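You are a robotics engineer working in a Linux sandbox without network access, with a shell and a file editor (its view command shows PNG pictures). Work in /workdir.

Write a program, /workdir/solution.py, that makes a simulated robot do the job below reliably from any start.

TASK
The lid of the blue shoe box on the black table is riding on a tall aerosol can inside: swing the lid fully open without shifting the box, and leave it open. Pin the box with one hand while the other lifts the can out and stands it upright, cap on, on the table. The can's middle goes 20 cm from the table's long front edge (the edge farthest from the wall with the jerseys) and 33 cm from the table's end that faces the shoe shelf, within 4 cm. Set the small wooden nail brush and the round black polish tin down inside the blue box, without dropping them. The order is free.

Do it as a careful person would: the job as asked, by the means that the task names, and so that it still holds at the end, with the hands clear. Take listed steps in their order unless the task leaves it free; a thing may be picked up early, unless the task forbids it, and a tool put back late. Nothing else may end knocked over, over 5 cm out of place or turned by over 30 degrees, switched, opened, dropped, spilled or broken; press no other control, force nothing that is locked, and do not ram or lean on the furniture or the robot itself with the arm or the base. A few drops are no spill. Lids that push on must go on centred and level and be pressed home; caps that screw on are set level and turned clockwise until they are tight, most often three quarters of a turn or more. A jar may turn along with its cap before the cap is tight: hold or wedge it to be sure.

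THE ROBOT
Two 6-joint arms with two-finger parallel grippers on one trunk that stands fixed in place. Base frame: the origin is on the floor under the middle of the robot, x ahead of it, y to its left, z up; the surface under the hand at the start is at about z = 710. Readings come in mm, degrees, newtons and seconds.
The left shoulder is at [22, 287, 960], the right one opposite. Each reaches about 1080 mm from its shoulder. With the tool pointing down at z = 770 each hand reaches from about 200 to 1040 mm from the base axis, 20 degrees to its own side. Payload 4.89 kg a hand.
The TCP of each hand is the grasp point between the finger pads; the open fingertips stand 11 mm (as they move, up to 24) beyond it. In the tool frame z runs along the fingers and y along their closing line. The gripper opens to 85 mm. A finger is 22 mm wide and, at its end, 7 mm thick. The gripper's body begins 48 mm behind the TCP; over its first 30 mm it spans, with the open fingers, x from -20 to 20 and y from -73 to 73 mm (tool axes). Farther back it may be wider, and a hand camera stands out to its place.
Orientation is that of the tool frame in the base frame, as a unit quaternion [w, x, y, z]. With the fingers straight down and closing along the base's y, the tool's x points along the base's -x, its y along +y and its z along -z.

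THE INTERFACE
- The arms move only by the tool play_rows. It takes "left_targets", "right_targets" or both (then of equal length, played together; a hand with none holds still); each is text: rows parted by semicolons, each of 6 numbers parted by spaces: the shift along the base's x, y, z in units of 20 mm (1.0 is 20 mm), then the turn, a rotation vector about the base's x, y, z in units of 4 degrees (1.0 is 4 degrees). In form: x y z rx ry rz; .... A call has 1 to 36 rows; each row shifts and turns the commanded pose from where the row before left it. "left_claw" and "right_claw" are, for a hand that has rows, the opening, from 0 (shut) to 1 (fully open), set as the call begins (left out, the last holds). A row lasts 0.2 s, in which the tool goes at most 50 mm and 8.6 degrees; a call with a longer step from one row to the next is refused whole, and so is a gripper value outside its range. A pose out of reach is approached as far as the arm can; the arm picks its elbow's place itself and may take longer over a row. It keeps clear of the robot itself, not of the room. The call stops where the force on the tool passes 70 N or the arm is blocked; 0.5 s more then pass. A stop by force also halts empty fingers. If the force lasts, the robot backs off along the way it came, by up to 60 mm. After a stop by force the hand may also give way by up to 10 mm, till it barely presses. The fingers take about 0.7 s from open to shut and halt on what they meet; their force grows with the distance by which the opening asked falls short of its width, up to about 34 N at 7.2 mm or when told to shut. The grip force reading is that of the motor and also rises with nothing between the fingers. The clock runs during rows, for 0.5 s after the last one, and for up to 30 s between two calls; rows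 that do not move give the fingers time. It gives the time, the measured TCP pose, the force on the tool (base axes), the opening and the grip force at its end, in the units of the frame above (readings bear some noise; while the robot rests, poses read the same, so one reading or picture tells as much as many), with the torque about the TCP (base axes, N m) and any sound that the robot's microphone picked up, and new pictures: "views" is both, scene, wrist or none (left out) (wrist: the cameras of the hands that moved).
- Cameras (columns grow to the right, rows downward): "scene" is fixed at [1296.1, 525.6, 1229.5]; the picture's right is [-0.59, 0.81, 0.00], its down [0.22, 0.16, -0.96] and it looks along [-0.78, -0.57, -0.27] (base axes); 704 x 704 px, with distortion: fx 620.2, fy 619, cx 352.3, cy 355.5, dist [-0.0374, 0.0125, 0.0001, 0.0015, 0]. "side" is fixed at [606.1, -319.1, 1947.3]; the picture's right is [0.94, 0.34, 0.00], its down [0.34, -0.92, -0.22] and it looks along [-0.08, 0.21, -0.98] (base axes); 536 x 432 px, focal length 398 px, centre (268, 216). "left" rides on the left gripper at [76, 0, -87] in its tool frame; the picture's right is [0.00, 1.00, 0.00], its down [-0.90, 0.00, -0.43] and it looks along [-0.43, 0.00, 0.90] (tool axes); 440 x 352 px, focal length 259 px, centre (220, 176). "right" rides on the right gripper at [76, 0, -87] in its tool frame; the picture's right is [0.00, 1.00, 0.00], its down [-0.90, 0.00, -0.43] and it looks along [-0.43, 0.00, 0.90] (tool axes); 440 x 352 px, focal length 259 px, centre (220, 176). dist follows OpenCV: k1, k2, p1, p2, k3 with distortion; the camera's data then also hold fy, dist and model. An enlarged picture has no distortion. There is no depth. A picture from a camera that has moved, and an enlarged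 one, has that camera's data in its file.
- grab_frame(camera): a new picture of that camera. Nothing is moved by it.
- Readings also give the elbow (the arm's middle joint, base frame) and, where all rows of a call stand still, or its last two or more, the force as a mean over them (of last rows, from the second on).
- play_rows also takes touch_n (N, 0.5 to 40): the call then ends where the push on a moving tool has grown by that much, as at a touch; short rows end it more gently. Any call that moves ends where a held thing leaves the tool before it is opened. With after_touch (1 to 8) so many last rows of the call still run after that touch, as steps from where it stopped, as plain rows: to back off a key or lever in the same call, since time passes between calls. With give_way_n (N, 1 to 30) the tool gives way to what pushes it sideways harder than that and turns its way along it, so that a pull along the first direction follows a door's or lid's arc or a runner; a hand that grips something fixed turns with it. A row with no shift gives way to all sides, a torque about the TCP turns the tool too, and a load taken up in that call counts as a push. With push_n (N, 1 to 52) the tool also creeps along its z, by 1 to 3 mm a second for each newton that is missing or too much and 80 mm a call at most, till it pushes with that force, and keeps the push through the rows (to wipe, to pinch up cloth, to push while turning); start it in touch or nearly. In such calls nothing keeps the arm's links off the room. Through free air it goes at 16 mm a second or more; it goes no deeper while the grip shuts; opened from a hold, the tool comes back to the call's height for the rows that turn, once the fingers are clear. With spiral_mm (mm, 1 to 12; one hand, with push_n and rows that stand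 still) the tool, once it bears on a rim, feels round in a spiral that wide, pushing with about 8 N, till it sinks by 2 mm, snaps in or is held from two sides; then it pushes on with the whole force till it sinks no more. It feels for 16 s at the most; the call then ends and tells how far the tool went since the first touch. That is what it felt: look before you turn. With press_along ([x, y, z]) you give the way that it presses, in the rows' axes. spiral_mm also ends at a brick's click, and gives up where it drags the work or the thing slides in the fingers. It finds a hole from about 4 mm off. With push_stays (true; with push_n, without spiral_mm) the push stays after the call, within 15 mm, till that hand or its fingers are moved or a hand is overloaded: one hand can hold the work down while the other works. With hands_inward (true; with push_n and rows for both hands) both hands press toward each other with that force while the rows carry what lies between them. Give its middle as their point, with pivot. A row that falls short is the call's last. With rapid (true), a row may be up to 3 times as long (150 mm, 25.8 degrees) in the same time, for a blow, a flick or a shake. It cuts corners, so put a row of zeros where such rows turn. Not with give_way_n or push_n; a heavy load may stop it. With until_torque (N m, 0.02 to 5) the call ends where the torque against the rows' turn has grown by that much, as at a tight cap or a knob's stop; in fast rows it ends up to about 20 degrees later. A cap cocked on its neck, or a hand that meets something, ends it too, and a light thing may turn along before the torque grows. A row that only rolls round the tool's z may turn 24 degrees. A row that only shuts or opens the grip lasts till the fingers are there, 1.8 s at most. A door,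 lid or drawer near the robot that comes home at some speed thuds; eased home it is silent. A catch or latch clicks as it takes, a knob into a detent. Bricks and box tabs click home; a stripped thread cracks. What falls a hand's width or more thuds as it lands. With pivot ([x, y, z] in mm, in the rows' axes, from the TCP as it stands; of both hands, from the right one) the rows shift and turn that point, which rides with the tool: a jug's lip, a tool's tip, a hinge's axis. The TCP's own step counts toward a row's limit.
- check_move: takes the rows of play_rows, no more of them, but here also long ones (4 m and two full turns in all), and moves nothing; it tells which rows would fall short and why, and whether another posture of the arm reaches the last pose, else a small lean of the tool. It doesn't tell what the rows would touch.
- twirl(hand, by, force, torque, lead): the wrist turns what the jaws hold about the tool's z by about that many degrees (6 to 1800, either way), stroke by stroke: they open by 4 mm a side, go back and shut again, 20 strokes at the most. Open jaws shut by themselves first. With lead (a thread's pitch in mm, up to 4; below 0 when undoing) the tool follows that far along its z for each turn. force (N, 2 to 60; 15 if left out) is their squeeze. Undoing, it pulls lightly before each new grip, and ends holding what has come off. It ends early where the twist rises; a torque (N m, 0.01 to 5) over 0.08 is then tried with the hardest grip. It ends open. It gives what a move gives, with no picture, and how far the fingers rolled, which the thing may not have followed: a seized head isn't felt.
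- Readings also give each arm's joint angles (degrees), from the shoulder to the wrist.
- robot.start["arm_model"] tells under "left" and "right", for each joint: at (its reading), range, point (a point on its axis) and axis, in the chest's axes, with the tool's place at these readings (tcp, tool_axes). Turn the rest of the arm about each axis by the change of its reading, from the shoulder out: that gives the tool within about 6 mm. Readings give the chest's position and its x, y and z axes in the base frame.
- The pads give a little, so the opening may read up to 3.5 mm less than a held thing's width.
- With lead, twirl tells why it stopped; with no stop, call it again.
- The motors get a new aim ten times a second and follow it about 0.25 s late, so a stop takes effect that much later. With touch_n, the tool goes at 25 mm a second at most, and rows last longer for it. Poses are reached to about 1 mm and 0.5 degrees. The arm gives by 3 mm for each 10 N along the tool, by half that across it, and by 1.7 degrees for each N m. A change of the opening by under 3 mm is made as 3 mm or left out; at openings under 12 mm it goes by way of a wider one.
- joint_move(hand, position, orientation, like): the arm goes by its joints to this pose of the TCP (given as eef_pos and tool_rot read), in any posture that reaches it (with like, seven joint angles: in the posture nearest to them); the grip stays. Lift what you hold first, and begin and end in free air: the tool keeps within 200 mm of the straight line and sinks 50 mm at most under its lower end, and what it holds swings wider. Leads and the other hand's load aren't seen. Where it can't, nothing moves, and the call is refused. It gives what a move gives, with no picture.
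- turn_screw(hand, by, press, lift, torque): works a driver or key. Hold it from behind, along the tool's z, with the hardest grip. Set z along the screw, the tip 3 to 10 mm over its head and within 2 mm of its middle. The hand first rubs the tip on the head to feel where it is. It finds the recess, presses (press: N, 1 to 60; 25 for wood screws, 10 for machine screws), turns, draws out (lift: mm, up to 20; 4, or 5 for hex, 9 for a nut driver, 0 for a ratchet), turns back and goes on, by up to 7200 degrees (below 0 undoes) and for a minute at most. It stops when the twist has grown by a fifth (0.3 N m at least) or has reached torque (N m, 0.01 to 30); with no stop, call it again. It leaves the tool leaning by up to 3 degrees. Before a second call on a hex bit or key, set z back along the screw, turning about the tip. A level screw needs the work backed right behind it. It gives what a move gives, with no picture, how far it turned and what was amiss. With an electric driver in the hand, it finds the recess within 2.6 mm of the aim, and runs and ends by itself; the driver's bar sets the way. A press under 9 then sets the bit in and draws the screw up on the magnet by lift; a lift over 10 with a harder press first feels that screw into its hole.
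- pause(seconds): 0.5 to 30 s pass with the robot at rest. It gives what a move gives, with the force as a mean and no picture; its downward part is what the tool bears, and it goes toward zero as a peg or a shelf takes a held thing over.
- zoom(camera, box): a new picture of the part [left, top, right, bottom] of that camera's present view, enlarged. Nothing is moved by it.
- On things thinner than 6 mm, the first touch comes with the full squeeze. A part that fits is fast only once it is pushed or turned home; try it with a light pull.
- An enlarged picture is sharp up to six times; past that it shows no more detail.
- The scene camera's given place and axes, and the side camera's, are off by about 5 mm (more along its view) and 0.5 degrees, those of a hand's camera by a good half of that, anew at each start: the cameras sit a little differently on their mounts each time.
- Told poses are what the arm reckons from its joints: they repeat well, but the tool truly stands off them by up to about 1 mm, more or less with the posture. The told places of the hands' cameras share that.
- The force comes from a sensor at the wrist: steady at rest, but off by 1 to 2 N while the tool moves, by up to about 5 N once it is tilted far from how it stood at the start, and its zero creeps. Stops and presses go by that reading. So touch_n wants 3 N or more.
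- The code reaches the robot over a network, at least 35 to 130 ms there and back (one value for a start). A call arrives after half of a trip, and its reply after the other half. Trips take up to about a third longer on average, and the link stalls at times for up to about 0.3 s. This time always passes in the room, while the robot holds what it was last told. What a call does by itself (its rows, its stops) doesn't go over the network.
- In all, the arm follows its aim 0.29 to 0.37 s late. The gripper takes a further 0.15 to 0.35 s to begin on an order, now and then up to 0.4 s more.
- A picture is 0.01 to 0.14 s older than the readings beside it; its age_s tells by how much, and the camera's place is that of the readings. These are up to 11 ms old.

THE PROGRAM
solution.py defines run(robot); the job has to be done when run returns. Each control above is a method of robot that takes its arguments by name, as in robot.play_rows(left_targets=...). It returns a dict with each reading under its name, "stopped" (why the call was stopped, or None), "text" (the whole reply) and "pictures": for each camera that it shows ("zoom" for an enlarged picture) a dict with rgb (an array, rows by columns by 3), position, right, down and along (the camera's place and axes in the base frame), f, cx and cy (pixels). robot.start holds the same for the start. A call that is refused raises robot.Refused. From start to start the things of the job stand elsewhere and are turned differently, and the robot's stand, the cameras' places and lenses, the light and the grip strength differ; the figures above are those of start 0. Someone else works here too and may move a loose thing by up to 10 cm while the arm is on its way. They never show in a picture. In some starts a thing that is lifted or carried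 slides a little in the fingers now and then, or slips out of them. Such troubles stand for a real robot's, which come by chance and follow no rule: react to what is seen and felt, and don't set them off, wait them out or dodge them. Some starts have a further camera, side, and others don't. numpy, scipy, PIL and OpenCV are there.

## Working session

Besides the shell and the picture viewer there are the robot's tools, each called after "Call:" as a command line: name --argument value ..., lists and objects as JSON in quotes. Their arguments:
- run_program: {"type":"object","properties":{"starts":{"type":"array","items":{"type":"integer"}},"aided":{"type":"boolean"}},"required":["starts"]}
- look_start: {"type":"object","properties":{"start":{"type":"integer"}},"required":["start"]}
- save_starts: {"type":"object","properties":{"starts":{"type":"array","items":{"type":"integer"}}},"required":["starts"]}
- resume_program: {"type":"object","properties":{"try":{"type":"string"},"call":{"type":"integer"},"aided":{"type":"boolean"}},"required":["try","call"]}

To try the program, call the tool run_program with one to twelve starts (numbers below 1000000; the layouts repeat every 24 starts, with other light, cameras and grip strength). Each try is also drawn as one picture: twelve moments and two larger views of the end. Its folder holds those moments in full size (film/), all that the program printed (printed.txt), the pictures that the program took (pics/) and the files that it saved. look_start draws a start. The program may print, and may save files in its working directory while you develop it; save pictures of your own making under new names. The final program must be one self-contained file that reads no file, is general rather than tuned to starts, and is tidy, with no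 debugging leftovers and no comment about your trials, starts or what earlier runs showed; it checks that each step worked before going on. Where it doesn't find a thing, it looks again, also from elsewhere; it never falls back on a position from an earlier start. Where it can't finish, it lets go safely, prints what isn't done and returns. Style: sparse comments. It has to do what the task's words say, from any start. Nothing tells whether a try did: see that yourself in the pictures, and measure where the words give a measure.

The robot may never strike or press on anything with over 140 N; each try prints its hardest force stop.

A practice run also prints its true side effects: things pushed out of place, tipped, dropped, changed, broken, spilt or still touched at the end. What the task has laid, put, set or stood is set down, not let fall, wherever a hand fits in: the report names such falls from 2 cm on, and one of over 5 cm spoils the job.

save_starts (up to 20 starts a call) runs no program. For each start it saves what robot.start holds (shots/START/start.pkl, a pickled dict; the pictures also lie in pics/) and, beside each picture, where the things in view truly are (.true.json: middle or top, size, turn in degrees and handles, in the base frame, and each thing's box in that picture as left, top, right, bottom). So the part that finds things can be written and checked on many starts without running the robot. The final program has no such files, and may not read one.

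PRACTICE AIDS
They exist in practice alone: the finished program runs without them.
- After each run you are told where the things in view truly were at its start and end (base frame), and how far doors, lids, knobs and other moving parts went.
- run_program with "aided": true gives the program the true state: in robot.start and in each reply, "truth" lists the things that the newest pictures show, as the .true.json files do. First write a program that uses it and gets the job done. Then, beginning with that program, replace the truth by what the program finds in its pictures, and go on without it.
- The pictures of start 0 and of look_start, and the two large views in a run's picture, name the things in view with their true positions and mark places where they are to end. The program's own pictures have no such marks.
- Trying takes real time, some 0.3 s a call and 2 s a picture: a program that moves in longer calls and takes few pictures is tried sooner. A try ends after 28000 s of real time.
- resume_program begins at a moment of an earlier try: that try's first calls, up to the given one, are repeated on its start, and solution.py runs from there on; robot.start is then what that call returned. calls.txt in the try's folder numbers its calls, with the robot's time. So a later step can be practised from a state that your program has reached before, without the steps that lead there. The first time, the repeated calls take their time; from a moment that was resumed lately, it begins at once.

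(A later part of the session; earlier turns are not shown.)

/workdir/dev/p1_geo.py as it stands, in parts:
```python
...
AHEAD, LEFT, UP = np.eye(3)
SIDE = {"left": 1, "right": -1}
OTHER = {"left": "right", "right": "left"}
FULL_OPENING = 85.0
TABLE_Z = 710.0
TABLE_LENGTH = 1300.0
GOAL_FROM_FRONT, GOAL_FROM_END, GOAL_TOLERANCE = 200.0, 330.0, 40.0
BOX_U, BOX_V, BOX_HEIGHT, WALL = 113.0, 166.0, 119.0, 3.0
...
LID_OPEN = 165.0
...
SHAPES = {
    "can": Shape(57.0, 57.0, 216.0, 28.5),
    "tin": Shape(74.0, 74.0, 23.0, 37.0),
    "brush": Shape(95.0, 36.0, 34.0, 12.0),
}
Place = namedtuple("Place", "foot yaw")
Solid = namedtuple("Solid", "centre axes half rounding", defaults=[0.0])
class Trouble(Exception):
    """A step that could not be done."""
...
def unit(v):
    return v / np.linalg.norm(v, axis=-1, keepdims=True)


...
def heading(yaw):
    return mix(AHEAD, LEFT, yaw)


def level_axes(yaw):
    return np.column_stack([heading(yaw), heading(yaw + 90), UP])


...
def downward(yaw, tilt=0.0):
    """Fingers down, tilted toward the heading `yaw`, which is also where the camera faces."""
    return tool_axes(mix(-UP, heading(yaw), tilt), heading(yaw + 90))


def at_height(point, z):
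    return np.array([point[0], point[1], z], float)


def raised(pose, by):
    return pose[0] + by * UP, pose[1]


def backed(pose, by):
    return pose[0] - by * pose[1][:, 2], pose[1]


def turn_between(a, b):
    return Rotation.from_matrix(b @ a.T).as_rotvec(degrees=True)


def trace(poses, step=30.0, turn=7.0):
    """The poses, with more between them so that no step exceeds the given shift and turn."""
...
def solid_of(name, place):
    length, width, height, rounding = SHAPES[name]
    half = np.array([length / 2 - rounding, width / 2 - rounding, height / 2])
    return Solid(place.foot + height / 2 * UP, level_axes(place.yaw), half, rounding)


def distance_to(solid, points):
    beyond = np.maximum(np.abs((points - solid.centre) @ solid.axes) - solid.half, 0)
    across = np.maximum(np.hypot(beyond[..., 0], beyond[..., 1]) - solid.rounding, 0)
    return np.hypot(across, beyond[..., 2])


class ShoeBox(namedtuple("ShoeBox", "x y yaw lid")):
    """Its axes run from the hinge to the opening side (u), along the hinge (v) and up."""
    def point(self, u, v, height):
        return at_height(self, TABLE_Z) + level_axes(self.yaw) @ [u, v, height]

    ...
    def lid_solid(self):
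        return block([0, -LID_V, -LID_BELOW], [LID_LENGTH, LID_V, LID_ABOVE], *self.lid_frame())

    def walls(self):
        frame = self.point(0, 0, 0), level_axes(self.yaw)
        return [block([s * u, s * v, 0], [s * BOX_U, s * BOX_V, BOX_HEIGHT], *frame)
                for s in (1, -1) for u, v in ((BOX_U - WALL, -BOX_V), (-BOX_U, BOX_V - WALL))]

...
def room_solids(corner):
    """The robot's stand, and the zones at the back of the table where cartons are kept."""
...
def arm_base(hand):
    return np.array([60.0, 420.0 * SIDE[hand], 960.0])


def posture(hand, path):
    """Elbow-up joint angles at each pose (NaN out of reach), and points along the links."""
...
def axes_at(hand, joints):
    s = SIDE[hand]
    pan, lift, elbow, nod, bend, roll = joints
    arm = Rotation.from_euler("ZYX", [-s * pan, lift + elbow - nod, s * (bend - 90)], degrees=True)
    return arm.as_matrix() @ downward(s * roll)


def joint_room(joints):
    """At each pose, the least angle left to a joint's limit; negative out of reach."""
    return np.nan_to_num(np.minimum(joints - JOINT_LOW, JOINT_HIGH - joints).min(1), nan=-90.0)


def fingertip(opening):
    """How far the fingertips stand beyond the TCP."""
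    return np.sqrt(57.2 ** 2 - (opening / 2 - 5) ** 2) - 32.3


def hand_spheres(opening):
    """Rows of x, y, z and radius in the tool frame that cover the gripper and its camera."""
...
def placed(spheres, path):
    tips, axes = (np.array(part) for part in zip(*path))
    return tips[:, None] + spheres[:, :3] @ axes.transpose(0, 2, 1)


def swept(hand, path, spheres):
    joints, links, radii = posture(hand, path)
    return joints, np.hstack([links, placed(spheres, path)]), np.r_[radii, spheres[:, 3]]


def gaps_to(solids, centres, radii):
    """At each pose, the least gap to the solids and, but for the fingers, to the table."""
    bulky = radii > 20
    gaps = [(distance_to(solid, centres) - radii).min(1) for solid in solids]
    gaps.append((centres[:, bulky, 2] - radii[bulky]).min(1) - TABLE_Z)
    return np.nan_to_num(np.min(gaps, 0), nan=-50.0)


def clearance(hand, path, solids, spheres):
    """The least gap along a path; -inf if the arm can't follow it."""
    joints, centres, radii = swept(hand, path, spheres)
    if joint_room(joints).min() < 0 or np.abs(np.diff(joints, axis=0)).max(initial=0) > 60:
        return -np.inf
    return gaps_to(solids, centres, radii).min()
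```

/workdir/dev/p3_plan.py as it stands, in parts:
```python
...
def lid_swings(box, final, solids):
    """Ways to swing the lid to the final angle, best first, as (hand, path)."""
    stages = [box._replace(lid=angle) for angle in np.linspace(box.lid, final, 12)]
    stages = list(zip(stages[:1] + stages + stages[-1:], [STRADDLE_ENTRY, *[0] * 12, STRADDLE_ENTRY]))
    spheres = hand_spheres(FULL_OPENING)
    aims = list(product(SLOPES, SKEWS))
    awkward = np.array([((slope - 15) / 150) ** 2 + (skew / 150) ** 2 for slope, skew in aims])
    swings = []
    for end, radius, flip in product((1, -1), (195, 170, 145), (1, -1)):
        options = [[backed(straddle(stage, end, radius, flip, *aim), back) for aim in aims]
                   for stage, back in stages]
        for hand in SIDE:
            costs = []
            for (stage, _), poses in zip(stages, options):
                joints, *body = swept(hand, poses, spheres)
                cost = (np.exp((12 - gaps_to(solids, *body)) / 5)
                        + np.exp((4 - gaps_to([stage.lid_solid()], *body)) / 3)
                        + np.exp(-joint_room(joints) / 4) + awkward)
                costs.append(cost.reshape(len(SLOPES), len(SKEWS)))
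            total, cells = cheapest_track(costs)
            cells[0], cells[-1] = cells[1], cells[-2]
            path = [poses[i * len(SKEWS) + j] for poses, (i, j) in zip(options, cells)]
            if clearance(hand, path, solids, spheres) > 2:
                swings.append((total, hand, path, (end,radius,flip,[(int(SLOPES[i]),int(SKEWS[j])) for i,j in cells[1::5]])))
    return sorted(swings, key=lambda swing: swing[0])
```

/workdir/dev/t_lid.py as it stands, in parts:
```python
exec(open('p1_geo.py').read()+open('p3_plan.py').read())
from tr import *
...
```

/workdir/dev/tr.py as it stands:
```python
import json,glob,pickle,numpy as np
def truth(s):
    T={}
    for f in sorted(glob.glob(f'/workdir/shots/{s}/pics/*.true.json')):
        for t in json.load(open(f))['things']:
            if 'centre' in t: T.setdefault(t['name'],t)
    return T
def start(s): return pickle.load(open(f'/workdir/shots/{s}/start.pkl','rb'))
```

```bash
cd /workdir/dev; python3 - <<'E'
s=open('p3_plan.py').read()
a=s.index("                swings.append(")
s=s[:a]+'''                swings.append((total, hand, path))
    return [swing[1:] for swing in sorted(swings, key=lambda swing: swing[0]) if swing[0] < 30]


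def arm_solids(hand, pose):
    _, centres, radii = swept(hand, [pose], hand_spheres(FULL_OPENING))
    return [Solid(centre, np.eye(3), 0.8 * radius * UP, radius)
            for centre, radius in zip(centres[0], radii) if radius > 10]


def held_spheres(name, place, pose):
    """Spheres in the tool frame over a thing that is gripped at this pose."""
    length, width, height, _ = SHAPES[name]
    radius = width / 2
    if name == "can":
        offsets = np.linspace(radius / 2, height - radius / 2, 9)[:, None] * UP
    else:
        offsets = np.linspace(-1, 1, 3)[:, None] * (length / 2 - radius) * heading(place.yaw)
        offsets = offsets + height / 2 * UP
    centres = (place.foot + offsets - pose[0]) @ pose[1]
    return np.column_stack([centres, np.full(len(centres), radius)])


def ease(hand, path, solids, spheres):
    """A score that grows with the room around a path and in the joints; -inf if there is none."""
    gap = clearance(hand, path, solids, spheres)
    if gap < 4:
        return -np.inf
    return min(gap, 30) + min(joint_room(posture(hand, path)[0]).min(), 20) / 2


def best(scored):
    score, choice = max(scored, key=lambda entry: entry[0], default=(-np.inf, None))
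    return choice if score > -np.inf else None


def route(hand, start, goal, solids, spheres):
    """A clear path between two poses along which the wrist stays within its range."""
    def crossing(a, b):
        joints = posture(hand, [a, b])[0]
        if np.isnan(joints).any():
            return [a, b]
        count = 2 + int(np.abs(joints[1] - joints[0]).max() / 25)
        return [(a[0] + k * (b[0] - a[0]), axes_at(hand, joints[0] + k * (joints[1] - joints[0])))
                for k in np.linspace(0, 1, count)]

    def via(pose, height, pull):
        inward = unit(at_height(arm_base(hand) - pose[0], 0))
        return at_height(pose[0], max(pose[0][2], TABLE_Z + height)) + pull * inward, pose[1]

    joints, *body = swept(hand, [start, goal], spheres)
    least_room = min(0, joint_room(joints).min()) - 2
    wanted = min(30, gaps_to(solids, *body).min() - 1)
    found = []
    for pulls in ((0, 0), (80, 0), (0, 80), (80, 80), (-80, 0), (0, -80), (180, 0), (0, 180)):
        for height in (0, 220, 290, 360, 430, 520):
            middle = crossing(via(start, height, pulls[0]), via(goal, height, pulls[1]))
            poses = [start, *middle, goal]
            joints, *body = swept(hand, trace(poses, 15, 5), spheres)
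            if joint_room(joints).min() < least_room or np.abs(np.diff(joints, axis=0)).max() > 60:
                continue
            gap = gaps_to(solids, *body).min()
            if gap >= wanted:
                return poses
            if gap > min(4, wanted - 2):
                found.append((gap, poses))
    return best(found)


def gaze(hand, target, distance, tilt, roll=0.0):
    """The pose that points the fingers at a target from the side of the arm's base."""
    x, y, _ = target - arm_base(hand)
    return backed((target, downward(np.degrees(np.arctan2(y, x)), tilt) @ level_axes(roll)), distance)


def rest_pose(hand):
    return np.array([400.0, 360.0 * SIDE[hand], TABLE_Z + 570]), downward(0, 8)


CAN_GRIP_HEIGHT, CAN_TILT, CAN_APPROACH = 141.0, 68.0, 75.0
WIDE = {"can": FULL_OPENING, "tin": FULL_OPENING, "brush": 66.0}
HOVER, POISED = 170.0, 50.0


def top_grip(name, place, yaw):
    return place.foot + (fingertip(SHAPES[name].width) + 3.5) * UP, downward(yaw)


def plan_pick(name, place, solids):
    """The hand and tool heading with which to take the tin or the brush from above."""
    yaws = np.arange(-180, 180, 15) if name == "tin" else place.yaw + np.array([0, 180])
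    scored = []
    for hand, yaw in product(SIDE, yaws):
        pose = top_grip(name, place, yaw)
        score = ease(hand, trace([raised(pose, HOVER), pose], 20), solids, hand_spheres(WIDE[name]))
        score += heading(yaw)[0] - np.linalg.norm(pose[0] - arm_base(hand)) / 20
        scored.append((score, (hand, yaw)))
    return best(scored)


def plan_set_down(hand, name, feet, solids):
    """Of the (foot, bonus) choices, where and how to set down the tin or the brush."""
    scored = []
    for (foot, bonus), yaw in product(feet, np.arange(-180, 180, 20)):
        place = Place(foot, yaw)
        pose = top_grip(name, place, yaw)
        path = trace([raised(pose, HOVER), pose], 20)
        load = held_spheres(name, place, pose)
        room = min((distance_to(solid, placed(load, path)) - load[:, 3]).min() for solid in solids)
        if room > 10:
            score = ease(hand, path, solids, hand_spheres(WIDE[name])) + min(room, 35) + bonus
            scored.append((score + heading(yaw)[0], place))
    return best(scored)


def can_grip(foot, yaw):
    return foot + CAN_GRIP_HEIGHT * UP, downward(yaw, CAN_TILT)


def plan_pin(box, can_foot, solids):
    """Where the right hand's shut fingers bear down on the rim, well away from the can."""
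    rim_u, rim_v = BOX_U - WALL / 2, BOX_V - WALL / 2
    spots = [(u, s * rim_v, 90) for u in (-60, 0, 60) for s in (1, -1)]
    spots += [(rim_u, v, 0) for v in (-135, 135)]
    scored = []
    for (u, v, across), turn in product(spots, (0, 180)):
        tip = box.point(u, v, BOX_HEIGHT)
        pose = tip + fingertip(0) * UP, downward(box.yaw + across + turn)
        score = ease("right", trace([raised(pose, 120), pose]), solids, hand_spheres(0))
        score += min(np.linalg.norm((tip - can_foot)[:2]), 200) / 5 - (tip[1] - can_foot[1]) / 10
        scored.append((score, pose))
    return best(scored)


def plan_can(can, goal, solids):
    """Tool headings to take the can and to stand it, its place, and the height to carry it at."""
    spheres = hand_spheres(FULL_OPENING)
    palm = spheres[spheres[:, 3] > 10]

    def rated(foot, yaw):
        pose = can_grip(foot, yaw)
        path = trace([backed(pose, CAN_APPROACH), pose, raised(pose, 150)], 20)
        if clearance("left", path, solids, spheres) < 2:
            return -np.inf
        return ease("left", path, solids, palm)

    def room(foot):
        axis = foot + np.linspace(0, 300, 31)[:, None] * UP
        return min(distance_to(solid, axis).min() for solid in solids) - SHAPES["can"].rounding

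    feet = [goal] + [goal + by * heading(yaw) for by in (8, 16, 24) for yaw in range(0, 360, 30)]
    foot = max(feet, key=lambda foot: min(room(foot), 18) - np.linalg.norm(foot - goal) / 4)
    yaws = np.arange(-150, 151, 15)
    takes = [(rated(can.foot, yaw), yaw) for yaw in yaws]
    stands = [(rated(foot, yaw), yaw) for yaw in yaws]
    pairs = sorted(((a + b - abs(take - stand) / 30, take, stand)
                    for (a, take), (b, stand) in product(takes, stands)
                    if a + b > -np.inf and abs(take - stand) < 170), reverse=True)
    for (_, take, stand), lift in product(pairs[:40], (150, 200, 250)):
        start, end = can_grip(can.foot, take), can_grip(foot, stand)
        loaded = np.vstack([spheres, held_spheres("can", can, start)])
        path = trace([raised(start, lift), raised(end, lift)], 15, 5)
        if clearance("left", path, solids, loaded) > min(10, room(foot) - 2):
            return take, stand, foot, lift
    return None
'''
open('p3_plan.py','w').write(s)
E
cat > t_plan.py <<'E'
exec(open('p1_geo.py').read()+open('p3_plan.py').read())
from tr import *
import time
S=hand_spheres(85)
for s in range(24):
    t0=time.time()
    T=truth(s); b=T['shoe box']; box=ShoeBox(*b['centre'][:2],b['yaw'],33.3); t=T['black table']['centre']; corner=(t[0]-656,t[1]+650)
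    pl={n:Place(at_height(T[k]['centre'],T[k]['foot_top_z'][0]),T[k]['yaw']) for n,k in (('can','air freshener can'),('tin','sealed tin of shoe polish'),('brush','nail brush'))}
    def sol(box,skip=()): return room_solids(corner)+box.walls()+[box.lid_solid()]+[solid_of(n,p) for n,p in pl.items() if n not in skip]
    op=box._replace(lid=165)
    o=[]
    for n in ('tin','brush'):
        o+=[n,[(lambda r: r and (r[0][0],int(r[1])))(plan_pick(n,pl[n],sol(x,[n]))) for x in (box,op)]]
    pin=plan_pin(op,pl['can'].foot,room_solids(corner)+[op.lid_solid(),solid_of('can',pl['can'])])
    goal=np.array([corner[0]+200,corner[1]-330,710.])
    ss=sol(op,['can'])+arm_solids('right',pin)
    pc=plan_can(pl['can'],goal,ss)
    o+=['pin',np.round((pin[0]-box.point(0,0,0))@level_axes(box.yaw))[:2], pc and (int(pc[0]),int(pc[1]),np.round(pc[2]-goal)[:2],pc[3])]
    if pc:
        o+=[route('left',rest_pose('left'),backed(can_grip(pl['can'].foot,pc[0]),75),ss+[solid_of('can',pl['can'])],S) is not None, route('left',backed(can_grip(pc[2],pc[1]),75),rest_pose('left'),ss+[solid_of('can',Place(pc[2],0))],S) is not None]
    h,path=lid_swings(box,161,sol(box)[:8]+sol(box)[9:])[0]
    oa=arm_solids(OTHER[h],rest_pose(OTHER[h]))
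    o+=[route(h,rest_pose(h),path[0],sol(box)+oa,S) is not None, route(h,path[-1],rest_pose(h),sol(op)+oa,S) is not None, round(clearance(h,path,oa,S))]
    o+=[[round(joint_room(posture(h,[gaze(h,box.point(0,0,120),340,22,r) for r in (-90,0,90)])[0]).min()) for h in SIDE]]
    print(s,*o,round(time.time()-t0,1))
E
python3 t_plan.py
```

```text
0 tin [('r', -15), None] brush [('r', -80), ('r', 100)] pin [ -0. 164.] (-45, -105, array([0., 0.]), 150) True True True True 125 [54, 53] 2.5
1 tin [('r', 0), ('r', -15)] brush [('r', 349), None] pin [  -0. -165.] (-135, -105, array([0., 0.]), 150) True True True True 117 [52, 47] 2.6
2 tin [('r', 0), ('r', 0)] brush [('r', 325), ('r', 325)] pin [ -0. 165.] (0, -90, array([0., 0.]), 150) True True True True 72 [51, 53] 2.6
3 tin [('r', 0), ('r', 0)] brush [('r', 61), ('r', 61)] pin [   0. -164.] None True True 143 [53, 53] 2.6
4 tin [('r', 0), None] brush [('r', -68), ('r', -68)] pin [  0. 165.] (-120, -90, array([0., 0.]), 150) True True True True 99 [53, 53] 2.5
5 tin [('r', 0), ('r', 0)] brush [('r', 325), ('r', 325)] pin [  -0. -164.] (-120, -105, array([0., 0.]), 150) True True True True 142 [48, 53] 2.5
6 tin [('r', 45), ('r', 45)] brush [('r', 57), ('r', 57)] pin [ -0. 164.] (-45, -90, array([0., 0.]), 150) True True True True 162 [44, 54] 2.4
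7 tin [('r', 0), ('r', 0)] brush [('r', 358), ('r', 358)] pin [  0. 165.] (-45, -90, array([-7.,  4.]), 150) True True True True 96 [51, 52] 2.7
8 tin [('r', 0), ('r', 0)] brush [('r', 31), ('r', 31)] pin [ -0. 164.] (-15, -90, array([0., 0.]), 150) True True True True 171 [53, 53] 2.6
9 tin [('r', 15), ('r', 15)] brush [('r', 22), ('r', 22)] pin [   0. -164.] None True True 133 [47, 53] 2.6
10 tin [('r', 0), ('r', 0)] brush [('r', 271), ('r', 271)] pin [  0. 164.] (-15, -105, array([0., 0.]), 150) True True True True 171 [53, 53] 2.5
11 tin [('r', 0), ('r', 0)] brush [('r', -88), ('r', -88)] pin [  -0. -164.] None True True 142 [47, 54] 2.5
12 tin [('r', 0), ('r', 0)] brush [('r', 39), ('r', 39)] pin [  0. 164.] (-15, -90, array([0., 0.]), 150) True True True True 112 [54, 53] 2.7
13 tin [('r', 45), ('r', 45)] brush [('r', 11), ('r', 11)] pin [  -0. -165.] None True True 142 [54, 53] 2.6
14 tin [('r', 0), ('r', 0)] brush [None, None] pin [  0. 164.] (-45, -90, array([0., 0.]), 150) True True True True 165 [53, 53] 2.5
15 tin [('r', 0), ('r', 0)] brush [('r', 356), ('r', 356)] pin [   0. -164.] None True True 142 [53, 53] 2.5
16 tin [('r', 0), ('r', 0)] brush [('r', 345), ('r', 345)] pin [ -0. 164.] (0, -90, array([0., 0.]), 150) True True True True 72 [53, 53] 2.6
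17 tin [('r', 0), None] brush [('r', 81), ('r', 81)] pin [   0. -164.] (-120, -105, array([0., 0.]), 150) True True True True 135 [47, 53] 2.6
18 tin [('r', 0), ('r', 0)] brush [None, None] pin [  -0. -164.] None True True 134 [48, 53] 2.5
19 tin [('r', 0), None] brush [('r', 272), ('r', 272)] pin [ -60. -164.] (-120, -90, array([0., 0.]), 150) True True True True 144 [49, 53] 2.6
20 tin [('r', 0), ('r', 0)] brush [None, None] pin [  0. 164.] (-60, -90, array([0., 0.]), 150) True True True True 113 [50, 53] 2.6
21 tin [('r', 30), ('r', 30)] brush [('r', 28), ('r', 28)] pin [ 111. -135.] None True True 101 [53, 51] 2.5
22 tin [('r', 0), ('r', 0)] brush [('r', 108), ('r', 108)] pin [  -0. -164.] None True True 143 [54, 53] 2.7
23 tin [('r', 45), ('r', 45)] brush [('r', 19), ('r', 19)] pin [  -0. -164.] None True True 143 [53, 54] 2.5
```

```bash
cd /workdir/dev; cat > t2.py <<'E'
exec(open('p1_geo.py').read()+open('p3_plan.py').read())
from tr import *
S=hand_spheres(85)
for s in (3,11,21):
    T=truth(s); b=T['shoe box']; box=ShoeBox(*b['centre'][:2],b['yaw'],165); t=T['black table']['centre']; corner=(t[0]-656,t[1]+650)
    can=at_height(T['air freshener can']['centre'],713); goal=np.array([corner[0]+200,corner[1]-330,710.])
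    pin=plan_pin(box,can,room_solids(corner)+[box.lid_solid()])
    for nm,f in (('take',can),('stand',goal)):
        o=[]
        for yaw in range(-150,91,30):
            pose=can_grip(f,yaw); path=trace([backed(pose,75),pose,raised(pose,150)],20)
            j,*body=swept('left',path,S)
            o.append((yaw,round(joint_room(j).min()),[round(gaps_to(x,*body).min()) for x in (room_solids(corner),box.walls(),[box.lid_solid()],arm_solids('right',pin))]))
        print(s,nm,o)
E
python3 t2.py
```

```text
3 take [(-150, -90, [-50, -50, -50, -50]), (-120, 11, [65, 2, 84, 84]), (-90, 2, [84, -20, 72, 84]), (-60, 18, [84, -13, 2, 73]), (-30, 29, [74, -4, -50, 63]), (0, 19, [76, -25, -50, 35]), (30, -13, [77, -9, -50, -15]), (60, -19, [75, -6, 27, -50]), (90, -90, [-50, -50, -50, -50])]
3 stand [(-150, -2, [81, 57, 73, 81]), (-120, 8, [81, 70, 81, 81]), (-90, 11, [81, 81, 81, 81]), (-60, 2, [81, 76, 69, 81]), (-30, 0, [46, 61, 58, 78]), (0, -4, [41, 44, 31, 70]), (30, -3, [67, 31, -40, 79]), (60, -20, [81, -5, -50, 81]), (90, -11, [81, -5, 1, 46])]
11 take [(-150, -90, [-50, -50, -50, -50]), (-120, 13, [84, -19, 84, 84]), (-90, 2, [84, -17, 13, 77]), (-60, 16, [84, 5, -50, 64]), (-30, 20, [74, -13, -50, 40]), (0, 17, [76, -13, -50, 9]), (30, -15, [65, -3, -50, -45]), (60, -18, [62, -19, 71, -50]), (90, -90, [-50, -50, -50, -50])]
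11 stand [(-150, -4, [81, 35, 25, 81]), (-120, 5, [81, 54, 44, 81]), (-90, 16, [81, 76, 40, 81]), (-60, 2, [81, 62, 23, 81]), (-30, -11, [24, 41, 3, 81]), (0, -22, [12, 29, -36, 71]), (30, 1, [32, 20, -50, 77]), (60, -20, [81, 22, -50, 81]), (90, -13, [81, -20, -24, 3])]
21 take [(-150, -90, [-50, -50, -50, -50]), (-120, 6, [84, 5, -5, 53]), (-90, 5, [84, -13, -50, 30]), (-60, 32, [78, -12, -50, 17]), (-30, 33, [73, -12, -50, -8]), (0, 5, [46, -21, -50, -42]), (30, -19, [20, -25, 41, -50]), (60, -90, [-50, -50, -50, -50]), (90, -90, [-50, -50, -50, -50])]
21 stand [(-150, -2, [81, 81, -21, 81]), (-120, 8, [81, 81, -12, 81]), (-90, 11, [81, 81, -4, 81]), (-60, 2, [81, 81, -5, 81]), (-30, 0, [46, 78, -15, 78]), (0, -4, [41, 70, -21, 70]), (30, -3, [67, 79, -42, 79]), (60, -20, [81, 59, -42, 81]), (90, -11, [81, 18, -42, 30])]
```

```bash
cd /workdir/dev; python3 - <<'E'
s=open('p3_plan.py').read()
s=s.replace('''    return foot + CAN_GRIP_HEIGHT * UP, downward(yaw, CAN_TILT)''','''    """A side grip on the body, between the cap and the box's rim, with the camera on top."""
    return foot + CAN_GRIP_HEIGHT * UP, downward(yaw, CAN_TILT) @ level_axes(180)''')
a=s.index('def top_grip'); b=s.index('def can_grip')
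s=s[:a]+'''Grip = namedtuple("Grip", "hand turn tilt lean")


def top_grip(name, place, grip):
    """The pose that holds the tin or the brush with the fingertips just off the surface."""
    axes = downward(place.yaw + grip.turn, grip.tilt)
    axes = axes @ Rotation.from_euler("x", grip.lean, degrees=True).as_matrix()
    width = SHAPES[name].width
    lowest = np.abs(axes[2]) @ [11, width / 2 + 7, fingertip(width)]
    return place.foot + (lowest + 3.5) * UP, axes


def plan_pick(name, place, solids):
    """A grip on the tin or the brush: from straight above if there is room, else slanted."""
    turns = np.arange(-180, 180, 15) if name == "tin" else (0, 180)
    leans = (0,) if name == "tin" else (0, 8, -8, 16, -16, 24, -24)
    spheres = hand_spheres(WIDE[name])
    scored = []
    for grip in map(Grip._make, product(SIDE, turns, (0, 15, -15, 30, -30), leans)):
        pose = top_grip(name, place, grip)
        path = trace([backed(pose, HOVER), pose], 20)
        score = ease(grip.hand, path, solids, spheres)
        if score > -np.inf:
            score += 2 * min(clearance(grip.hand, path, solids, spheres), 12)
            score -= abs(grip.tilt) + abs(grip.lean) + pose[1][0, 0]
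            scored.append((score - np.linalg.norm(pose[0] - arm_base(grip.hand)) / 20, grip))
    return best(scored)


def plan_set_down(name, grip, feet, solids):
    """Of the (foot, bonus) choices, where and how to set down the tin or the brush."""
    spheres = hand_spheres(WIDE[name])
    scored = []
    for (foot, bonus), yaw in product(feet, np.arange(-180, 180, 20)):
        place = Place(foot, yaw)
        pose = top_grip(name, place, grip)
        path = trace([raised(pose, HOVER), pose], 20)
        load = held_spheres(name, place, pose)
        centres = placed(load, path)
        room = min((distance_to(solid, centres) - load[:, 3]).min() for solid in solids)
        if room > 10:
            score = ease(grip.hand, path, solids, spheres) + min(room, 35) + bonus
            scored.append((score - pose[1][0, 0], place))
    return best(scored)


'''+s[b:]
s=s.replace('HOVER, POISED = 170.0, 50.0\n\n\n','HOVER, POISED = 170.0, 50.0\n')
open('p3_plan.py','w').write(s)
s=open('t_plan.py').read()
s=s.replace("(r[0][0],int(r[1]))","r[0][0]+'%d/%d/%d'%r[1:]")
open('t_plan.py','w').write(s)
E
python3 t_plan.py
```

```text
0 tin ['r-60/0/0', 'r60/30/0'] brush ['r0/0/0', 'r180/0/0'] pin [ -0. 164.] (-105, -105, array([0., 0.]), 150) True True True True 125 [54, 53] 3.1
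1 tin ['r-60/0/0', 'r-75/0/0'] brush ['r180/0/0', None] pin [  -0. -165.] (-135, -135, array([0., 0.]), 150) True True True True 117 [52, 47] 2.9
2 tin ['r-180/0/0', 'r-180/0/0'] brush ['r180/0/-8', 'r180/0/-8'] pin [ -0. 165.] (-120, -120, array([0., 0.]), 150) True True True True 72 [51, 53] 3.1
3 tin ['r-60/0/0', 'r-60/0/0'] brush ['r0/0/0', 'r0/0/0'] pin [   0. -164.] (-75, -105, array([0., 0.]), 150) True True True True 143 [53, 53] 3.2
4 tin ['r30/0/0', None] brush ['r0/0/0', 'r0/0/0'] pin [  0. 165.] (-120, -120, array([0., 0.]), 150) True True True True 99 [53, 53] 3.1
5 tin ['r0/0/0', 'r0/0/0'] brush ['r180/0/0', 'r180/0/0'] pin [  -0. -164.] (-60, -105, array([0., 0.]), 150) True True True True 142 [48, 53] 3.3
6 tin ['r-90/0/0', 'r-90/0/0'] brush ['r0/0/0', 'r0/0/0'] pin [ -0. 164.] (-135, -135, array([0., 0.]), 150) True True True True 162 [44, 54] 3.8
7 tin ['r-15/0/0', 'r-15/0/0'] brush ['r180/0/0', 'r180/0/0'] pin [  0. 165.] (-135, -120, array([-7.,  4.]), 150) True True True True 96 [51, 52] 4.2
8 tin ['r-90/0/0', 'r-90/0/0'] brush ['r180/0/0', 'r180/0/0'] pin [ -0. 164.] (-105, -105, array([0., 0.]), 150) True True True True 171 [53, 53] 5.2
9 tin ['r105/0/0', 'r105/0/0'] brush ['r180/0/0', 'r180/0/0'] pin [   0. -164.] (-90, -105, array([0., 0.]), 150) True True True True 133 [47, 53] 4.1
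10 tin ['r-60/0/0', 'r-60/0/0'] brush ['r180/0/0', 'r180/0/0'] pin [  0. 164.] (-75, -105, array([0., 0.]), 150) True True True True 171 [53, 53] 3.9
11 tin ['r30/0/0', 'r30/0/0'] brush ['r0/0/0', 'r0/0/0'] pin [  -0. -164.] (-105, -105, array([0., 0.]), 200) True True True True 142 [47, 54] 3.1
12 tin ['r-75/0/0', 'r-75/0/0'] brush ['r180/0/8', 'r180/0/8'] pin [  0. 164.] (-105, -105, array([0., 0.]), 150) True True True True 112 [54, 53] 3.1
13 tin ['r165/15/0', 'r150/0/0'] brush ['r180/0/0', 'r180/0/0'] pin [  -0. -165.] (-90, -105, array([0., 0.]), 200) True True True True 142 [54, 53] 3.3
14 tin ['r135/0/0', 'r135/0/0'] brush ['r0/0/24', 'r0/0/24'] pin [  0. 164.] (-135, -135, array([0., 0.]), 150) True True True True 165 [53, 53] 3.2
15 tin ['r135/0/0', 'r135/0/0'] brush ['r180/0/0', 'r180/0/0'] pin [   0. -164.] (-60, -105, array([0., 0.]), 150) True True True True 142 [53, 53] 3.2
16 tin ['r135/0/0', 'r135/0/0'] brush ['r180/0/0', 'r180/0/0'] pin [ -0. 164.] (-120, -120, array([0., 0.]), 150) True True True True 72 [53, 53] 3.1
17 tin ['r-60/0/0', 'r90/15/0'] brush ['r0/0/0', 'r0/0/0'] pin [   0. -164.] (-135, -135, array([0., 0.]), 150) True True True True 135 [47, 53] 2.9
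18 tin ['r-15/0/0', 'r-15/0/0'] brush ['r180/0/16', 'r180/0/16'] pin [  -0. -164.] (-105, -105, array([7., 4.]), 200) True True True True 134 [48, 53] 3.0
19 tin ['r-60/0/0', 'r75/30/0'] brush ['r180/0/0', 'r180/0/0'] pin [ -60. -164.] (-120, -120, array([0., 0.]), 150) True True True True 144 [49, 53] 3.0
20 tin ['r105/0/0', 'r105/0/0'] brush ['r0/0/-24', 'r0/0/-16'] pin [  0. 164.] (-150, -150, array([0., 0.]), 150) True True True True 113 [50, 53] 3.3
21 tin ['r120/0/0', 'r120/0/0'] brush ['r0/0/0', 'r0/0/0'] pin [ 111. -135.] (-120, -105, array([ 0., 24.]), 250) True True True True 101 [53, 51] 3.0
22 tin ['r90/0/0', 'r90/0/0'] brush ['r180/0/8', 'r180/0/8'] pin [  -0. -164.] (-90, -105, array([0., 0.]), 200) True True True True 143 [54, 53] 3.0
23 tin ['r-135/15/0', 'r-135/15/0'] brush ['r180/0/0', 'r180/0/0'] pin [  -0. -164.] (-90, -105, array([0., 0.]), 150) True True True True 143 [53, 54] 3.0
```

```bash
cd /workdir/dev; cat > p4_job.py <<'E'


# ---------------------------------------------------------------- the robot

class Body:
    """Moves the hands through absolute poses and takes calibrated pictures."""

    def __init__(self, robot):
        self.robot = robot
        self.reading = robot.start
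        self.mounts = {hand: np.zeros(6) for hand in SIDE}

    def pose(self, hand):
        w, x, y, z = self.reading[f"{hand}_tool_rot"]
        return np.array(self.reading[f"{hand}_eef_pos"]), Rotation.from_quat([x, y, z, w]).as_matrix()

    def opening(self, hand):
        return self.reading[f"{hand}_gripper_width"]

    def force(self, hand):
        return np.array(self.reading[f"{hand}_ft_force"])

    def rows(self, hand, poses, step, turn):
        path = trace([self.pose(hand), *poses], step, turn)
        return [" ".join(f"{value:.4f}" for value in np.r_[(p1 - p0) / 20, turn_between(r0, r1) / 4])
                for (p0, r0), (p1, r1) in zip(path, path[1:])]

    def play(self, hand, rows, **options):
        """True if all rows were played, False if something stopped the hand."""
        for first in range(0, len(rows), 36):
            targets = {f"{hand}_targets": "; ".join(rows[first:first + 36])}
            self.reading = self.robot.play_rows(**targets, **options)
            if self.reading["stopped"] or "out of reach" in self.reading["text"]:
                return False
        return True

    def try_move(self, hand, poses, step=30.0, turn=7.0, **options):
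        return self.play(hand, self.rows(hand, poses, step, turn) + [STILL], **options)

    def move(self, hand, poses, step=30.0, turn=7.0):
        if not self.try_move(hand, poses, step, turn):
            raise Trouble(f"the {hand} hand was held up: {self.reading['stopped'] or 'out of reach'}")

    def can_follow(self, hand, poses):
        rows = "; ".join(self.rows(hand, poses, 1000, 90)[:36])
        return "fall short" not in self.robot.check_move(**{f"{hand}_targets": rows})["text"]

    def set_opening(self, hand, opening):
        self.play(hand, [STILL] * 6, **{f"{hand}_claw": opening / FULL_OPENING})

    def view(self, camera, part=None):
        if part is None:
            picture = self.robot.grab_frame(camera=camera)["pictures"][camera]
        else:
            picture = self.robot.zoom(camera=camera, box=list(part))["pictures"]["zoom"]
        return View.of(picture, camera).adjusted(self.mounts)


# ---------------------------------------------------------------- the job

STILL = "0 0 0 0 0 0"
CLOSE_UP = (100, 50, 340, 242)


class Job:
    def __init__(self, robot):
        self.body = Body(robot)
        self.fixed_cameras = [name for name in robot.start["pictures"] if name not in SIDE]
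        self.box = None
        self.corner = None
        self.places = {}
        self.loads = {hand: np.empty((0, 4)) for hand in SIDE}

    def solids(self, but=(), lid=None):
        box = self.box if lid is None else self.box._replace(lid=lid)
        parts = {name: [solid_of(name, place)] for name, place in self.places.items()}
        parts.update(room=room_solids(self.corner), walls=box.walls(), lid=[box.lid_solid()])
        return [solid for name, part in parts.items() if name not in but for solid in part]

    def way_to(self, hand, goal):
        solids = self.solids() + arm_solids(OTHER[hand], self.body.pose(OTHER[hand]))
        spheres = np.vstack([hand_spheres(self.body.opening(hand)), self.loads[hand]])
        return route(hand, self.body.pose(hand), goal, solids, spheres)

    def travel(self, hand, goal):
        way = self.way_to(hand, goal)
        if way is None:
            raise Trouble(f"no clear way for the {hand} hand")
        self.body.move(hand, way[1:])

    def rest(self, *hands):
        for hand in hands or SIDE:
            if np.linalg.norm(self.body.pose(hand)[0] - rest_pose(hand)[0]) > 10:
                self.travel(hand, rest_pose(hand))

    def survey(self):
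        for hand in SIDE:
            self.body.move(hand, [rest_pose(hand)])
        views = [self.body.view(camera) for camera in [*SIDE, *self.fixed_cameras]]
        self.box = T_box(); self.corner = T_corner()
        for hand in SIDE:
            for roll in (-90, 0, 90):
                self.travel(hand, gaze(hand, self.box.point(0, 0, 120), 340, 22, roll))
                self.body.view(hand)
            self.rest(hand)
        for name in SHAPES:
            self.places[name] = T_place(name)

    def swing_lid(self):
        for hand, path in lid_swings(self.box, LID_OPEN - 4, self.solids(but=["lid"])):
            way = self.way_to(hand, path[0])
            if way and self.body.can_follow(hand, way[1:] + path[1:]):
                break
            print('swing rejected', hand, way is None)
        else:
            raise Trouble("no way to reach the lid")
        self.body.move(hand, way[1:])
        self.body.view(hand); self.body.view(OTHER[hand])
        self.body.move(hand, path[1:], step=12, turn=4)
        self.box = self.box._replace(lid=LID_OPEN)
        self.rest(hand)
        views = [self.body.view(camera) for camera in [*SIDE, *self.fixed_cameras]]
        print('lid', hand, T_box()); self.box = T_box()

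    def sight(self, name, hand):
        self.body.view(hand); self.body.view(hand, CLOSE_UP)
        place = T_place(name)
        moved = np.linalg.norm(place.foot - self.places[name].foot)
        if moved > 3: print('MOVED', name, self.places[name], place, 'hand at', self.body.pose(hand)[0])
        self.places[name] = place
        return moved

    def pick(self, name):
        for _ in range(4):
            grip = plan_pick(name, self.places[name], self.solids(but=[name]))
            if grip is None:
                raise Trouble(f"no room to take the {name}")
            hand = grip.hand
            self.travel(hand, backed(top_grip(name, self.places[name], grip), HOVER))
            if self.sight(name, hand) > 15: continue
            self.body.move(hand, [backed(top_grip(name, self.places[name], grip), POISED)])
            if self.sight(name, hand) > 15: continue
            self.body.set_opening(hand, WIDE[name])
            pose = top_grip(name, self.places[name], grip)
            ok = self.body.try_move(hand, [backed(pose, POISED - 10), pose], step=5, touch_n=6)
            self.body.set_opening(hand, 0)
            print('grip', name, grip, ok, self.body.opening(hand), np.round(self.body.pose(hand)[0] - pose[0], 1))
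            self.loads[hand] = held_spheres(name, self.places.pop(name), pose)
            self.body.move(hand, [backed(pose, 20), backed(pose, HOVER)], step=20)
            self.body.view(hand)
            return grip._replace(lean=0)
        raise Trouble('pick')

    def lower(self, hand, pose):
        if self.body.try_move(hand, [raised(pose, 10)], step=5, touch_n=4):
            self.body.try_move(hand, [raised(pose, -8)], step=1.2, touch_n=4)
        print('lowered', np.round(self.body.pose(hand)[0] - pose[0], 1), self.body.force(hand), self.body.reading['stopped'], self.body.opening(hand))

    def set_down(self, name, grip, feet):
        hand = grip.hand
        place = plan_set_down(name, grip, feet, self.solids())
        pose = top_grip(name, place, grip)
        self.travel(hand, raised(pose, HOVER))
        self.body.view(hand)
        self.body.move(hand, [raised(pose, 30)], step=20)
        self.lower(hand, pose)
        self.body.set_opening(hand, WIDE[name])
        self.loads[hand] = np.empty((0, 4))
        self.places[name] = place
        self.body.move(hand, [raised(pose, HOVER)], step=20)
        self.body.set_opening(hand, FULL_OPENING)
        self.sight(name, hand)

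    def clear_away(self, name):
        grip = plan_pick(name, self.places[name], self.solids(but=[name], lid=LID_OPEN))
        if grip == plan_pick(name, self.places[name], self.solids(but=[name])) or (grip and not grip.tilt and not grip.lean):
            return
        others = self.solids(but=[name, "lid"]) + [self.box._replace(lid=180).lid_solid()]
        feet = []
        for x, y in product(range(100, 401, 50), range(100, int(TABLE_LENGTH) - 600, 50)):
            foot = at_height(self.corner + [x, y - TABLE_LENGTH], TABLE_Z)
            if min(distance_to(solid, at_height(foot, solid.centre[2])) for solid in others) > 130:
                feet.append((foot, -np.linalg.norm(foot - self.places[name].foot) / 20))
        self.set_down(name, self.pick(name), feet)
        self.rest()

    def pack(self, name):
        feet = [(self.box.point(u, v, WALL), min(abs(v), 70) / 5)
                for u, v in product((-35, 0, 35), (-95, -70, -35, 0, 35, 70, 95))]
        self.set_down(name, self.pick(name), feet)

    def move_can(self):
        body = self.body
        self.travel("left", gaze("left", self.box.point(30, 0, 216), 190, 22))
        self.sight("can", "left")
        self.rest("left")
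        pin = plan_pin(self.box, self.places["can"].foot, self.solids(but=["walls"]))
        self.travel("right", raised(pin, 120))
        body.view("right")
        body.set_opening("right", 0)
        body.move("right", [raised(pin, 12)])
        f0 = body.force("right")
        self.lower("right", pin)
        body.play("right", [STILL] * 8, push_n=7, push_stays=True)
        print('pin', np.round(body.pose("right")[0] - pin[0], 1), f0, body.force("right"))
        goal = at_height(self.corner + [GOAL_FROM_FRONT, -GOAL_FROM_END], TABLE_Z)
        for _ in range(3):
            take, stand, foot, lift = plan_can(self.places["can"], goal, self.solids(but=["can"]) + arm_solids("right", body.pose("right")))
            self.travel("left", backed(can_grip(self.places["can"].foot, take), CAN_APPROACH))
            if self.sight("can", "left") < 12: break
        start, end = can_grip(self.places["can"].foot, take), can_grip(foot, stand)
        body.move("left", [backed(start, CAN_APPROACH - 10), start], step=12)
        body.set_opening("left", 0)
        print('grip can', take, stand, body.opening("left"), body.force("left"), np.round(body.pose("left")[0] - start[0], 1))
        body.view("left")
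        self.places.pop("can")
        body.move("left", [raised(start, 10), raised(start, lift)], step=20)
        body.view("left"); print('lifted', body.force("left"), body.force("right"), T_rel('can', body.pose('left')))
        body.move("left", [raised(end, lift), raised(end, 40)], step=20)
        body.view("left"); print('over', body.force("left"), body.force("right"), T_rel('can', body.pose('left')))
        self.lower("left", end)
        body.set_opening("left", FULL_OPENING)
        self.places["can"] = Place(foot, 0)
        body.move("left", [backed(body.pose("left"), CAN_APPROACH)], step=12)
        self.sight("can", "left"); print('goal', goal, self.places['can'], body.force("right"))
        body.move("right", [raised(pin, 120)])
        body.set_opening("right", FULL_OPENING)
        self.rest()

    def run(self):
        self.survey()
        for name in ("tin", "brush"):
            self.clear_away(name)
        self.swing_lid()
        self.move_can()
        for name in ("tin", "brush"):
            self.body.view("right")
            self.pack(name)
            self.rest()
        views = [self.body.view(camera) for camera in [*SIDE, *self.fixed_cameras]]


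def run(robot):
    Job(robot).run()
E
cat > p2_vis.py <<'E'


# ---------------------------------------------------------------- pictures

class View(namedtuple("View", "camera rgb position axes focal centre dist")):
    """A picture with its camera's place; the columns of `axes` are right, down and along."""

    @classmethod
    def of(cls, picture, camera):
        axes = np.column_stack([picture[name] for name in ("right", "down", "along")])
        focal = np.array([picture["f"], picture.get("fy", picture["f"])])
        centre = np.array([picture["cx"], picture["cy"]]) - 0.5
        return cls(camera, picture["rgb"], np.array(picture["position"]), axes, focal, centre,
                   picture.get("dist"))

    def adjusted(self, mounts):
        """With the camera shifted and turned on its mount, in its own axes."""
        if self.camera not in mounts:
            return self
        shift, turn = np.split(mounts[self.camera], 2)
        return self._replace(position=self.position + self.axes @ shift,
                             axes=self.axes @ Rotation.from_rotvec(turn, degrees=True).as_matrix())
E
cat > spy.py <<'E'


import pickle, re, traceback, sys, zlib, time
TRUTH = {}
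LOG = []
NAMES = {'can': 'air freshener can', 'tin': 'sealed tin of shoe polish', 'brush': 'nail brush'}
def T_box():
    b = TRUTH['shoe box']; return ShoeBox(*b['centre'][:2], b['yaw'], TRUTH['shoe box lid']['now'])
def T_corner():
    t = TRUTH['black table']['centre']; return np.array([t[0] - 656, t[1] + 650])
def T_place(n):
    t = TRUTH[NAMES[n]]; return Place(at_height(t['centre'], t['foot_top_z'][0]), t['yaw'] if n == 'brush' else 0)
def T_rel(n, pose):
    t = TRUTH[NAMES[n]]; return np.round(t['centre'] - pose[0]), t['tilt']
class Spy:
    def __init__(s, robot):
        s.r = robot; s.start = robot.start; s.Refused = robot.Refused; s.n = 0; s.last = robot.start; s.lines = []
        s.note('start', robot.start, {})
    def note(s, name, r, kw):
        where = '>'.join(f.name for f in traceback.extract_stack()[-9:-2] if f.name not in ('run', '<listcomp>', '<module>', 'play', 'try_move', 'view') and f.filename == Spy.note.__code__.co_filename)
        for t in r.get('truth', []): TRUTH[t['name']] = t
        if 'left_eef_pos' in r: s.last = r
        L = s.last
        ex = [l for l in r['text'].split('\n') if not re.match(r'(t:|(left|right)_|chest|.*joints allow|.*times; it has|every row)', l)]
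        if name in ('grab_frame', 'zoom'): ex = [kw['camera']]
        h = 'left' if 'left_targets' in kw or kw.get('camera') == 'left' else 'right'
        s.lines.append(f"{s.n} t={L['t']} {name} {where} {h[0]} {L[h+'_eef_pos']} F{L[h+'_ft_force']} w{L[h+'_gripper_width']} {ex or ''}")
        for cam, p in r.get('pictures', {}).items():
            q = dict(p); q['rgb'] = cv2.imencode('.png', p['rgb'])[1]
            LOG.append(dict(n=s.n, where=where, camera=kw.get('camera', cam), zoom=cam == 'zoom', pic=q, truth=dict(TRUTH), reading={k: v for k, v in L.items() if k not in ('pictures', 'truth', 'text')}))
    def __getattr__(s, name):
        def call(**kw):
            r = getattr(s.r, name)(**kw); s.n += 1; s.note(name, r, kw); return r
        return call
_run = run
def run(robot):
    spy = Spy(robot)
    try: _run(spy)
    except Exception: print(traceback.format_exc()[-900:])
    pickle.dump(LOG, open('log.pkl', 'wb')); open('trace.txt', 'w').write('\n'.join(spy.lines))
E
cat > mk.sh <<'E'
#!/bin/sh
cd /workdir/dev
if [ "$1" = final ]; then cat p1_geo.py p2_vis.py p3_plan.py p4_job.py > ../solution.py; else cat p1_geo.py p2_vis.py p3_plan.py p4_job.py spy.py > ../solution.py; fi
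python3 -m py_compile ../solution.py
E
chmod +x mk.sh; ./mk.sh
```

```text
(no output)
```

Call:
run_program --starts '[3]' --aided true

```text
start 3: the program ran to its end; ended at 234 s after 118 calls; force stops 0; side effects: none; picture: runs/007_start3/film.png
truly, at the start (base frame, mm): shoe box lid middle [692.0, 7.0, 896.0], turned to 33.3 degrees (shut 0.0, open 165.0); shoe box middle [696.0, 8.0, 769.0], turned 6.0 degrees; air freshener can middle [761.0, 15.0, 810.0], turned 96.0 degrees; black table middle [1065.0, -50.0, 355.0], turned -90.0 degrees; nail brush middle [782.0, -251.0, 727.0], turned 61.0 degrees; sealed tin of shoe polish middle [731.0, -444.0, 721.0], turned 57.0 degrees
truly, at the end (base frame, mm): shoe box lid middle [459.0, -9.0, 867.0], turned to 165.0 degrees (shut 0.0, open 165.0); shoe box middle [693.0, 11.0, 769.0], turned 5.0 degrees; air freshener can middle [610.0, 270.0, 807.0], turned 65.0 degrees; black table middle [1065.0, -50.0, 355.0], turned -90.0 degrees; nail brush middle [686.0, 80.0, 730.0], turned 60.0 degrees; blue shoe box top [693.0, 11.0, 713.0], turned 5.0 degrees; sealed tin of shoe polish middle [700.0, -58.0, 724.0], turned -2.0 degrees; lid middle [610.0, 270.0, 900.0], turned 65.0 degrees
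truly, parts that move: shoe box lid turns from 0 (shut) to 165 (open) degrees: 33.3 at the start, 33.3 to 165 on the way, 165 at the end; front short carton flap turns from 0 (shut) to 160 (open) degrees: -0 at the start, -0 to -0 on the way, -0 at the end; left long carton flap turns from 0 (shut) to 160 (open) degrees: 0 at the start, 0 to 0 on the way, 0 at the end; right long carton flap turns from 0 (shut) to 160 (open) degrees: 0 at the start, 0 to 0 on the way, 0 at the end; shoe box lid turns from 0 (shut) to 165 (open) degrees: 165 at the start, 165 to 165 on the way, 165 at the end; shoe box lid turns from 0 (shut) to 165 (open) degrees: -0 at the start, -0 to -0 on the way, -0 at the end
lid right ShoeBox(x=693.0, y=11.0, yaw=5.0, lid=165.0)
MOVED can Place(foot=array([761.,  15., 713.]), yaw=0) Place(foot=array([757.,  17., 713.]), yaw=0) hand at [ 663.3   50.6 1101.6]
lowered [ 0.3  0.4 -0.9] [-0.3 -0.1  1.7] stopped in row 14 (right hand): the force on the tool changed by as much as was asked; the commanded pose now lies on the row's line, as far along as the tool got 0.0
pin [ 0.3  0.6 -1.7] [-0.4  0.2  0.1] [-1.3 -0.6  7.1]
grip can -75 -105 56.1 [0.4 5.8 2.2] [-0.4  0.  -0.2]
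lifted [ 0.8  6.5 -3.5] [-1.6 -0.5  7.8] (array([  1.,  -0., -44.]), 1)
over [ 2.4  4.8 -2.3] [-1.2 -0.2  7.5] (array([ -1.,  -1., -44.]), 1)
lowered [0.7 0.1 0.1] [3.  4.7 0.3] stopped in row 11 (left hand): the force on the tool changed by as much as was asked; the commanded pose now lies on the row's line, as far along as the tool got 56.1
goal [609. 270. 710.] Place(foot=array([610., 270., 710.]), yaw=0) [-0.7  0.   7.3]
MOVED tin Place(foot=array([ 731., -444.,  710.]), yaw=0) Place(foot=array([ 700., -513.,  710.]), yaw=0) hand at [ 730.8 -444.3  779.1]
grip tin Grip(hand='right', turn=np.int64(0), tilt=0, lean=0) True 73.9 [-0.3 -0.6  1. ]
lowered [1.  0.4 0.7] [-0.2  0.1  0.7] stopped in row 11 (right hand): the force on the tool changed by as much as was asked; the commanded pose now lies on the row's line, as far along as the tool got 73.9
grip brush Grip(hand='right', turn=0, tilt=0, lean=0) True 35.6 [0.  0.5 0.7]
lowered [0.2 0.2 0.7] [0.1 0.2 0. ] stopped in row 10 (right hand): the force on the tool changed by as much as was asked; the commanded pose now lies on the row's line, as far along as the tool got 35.6
```

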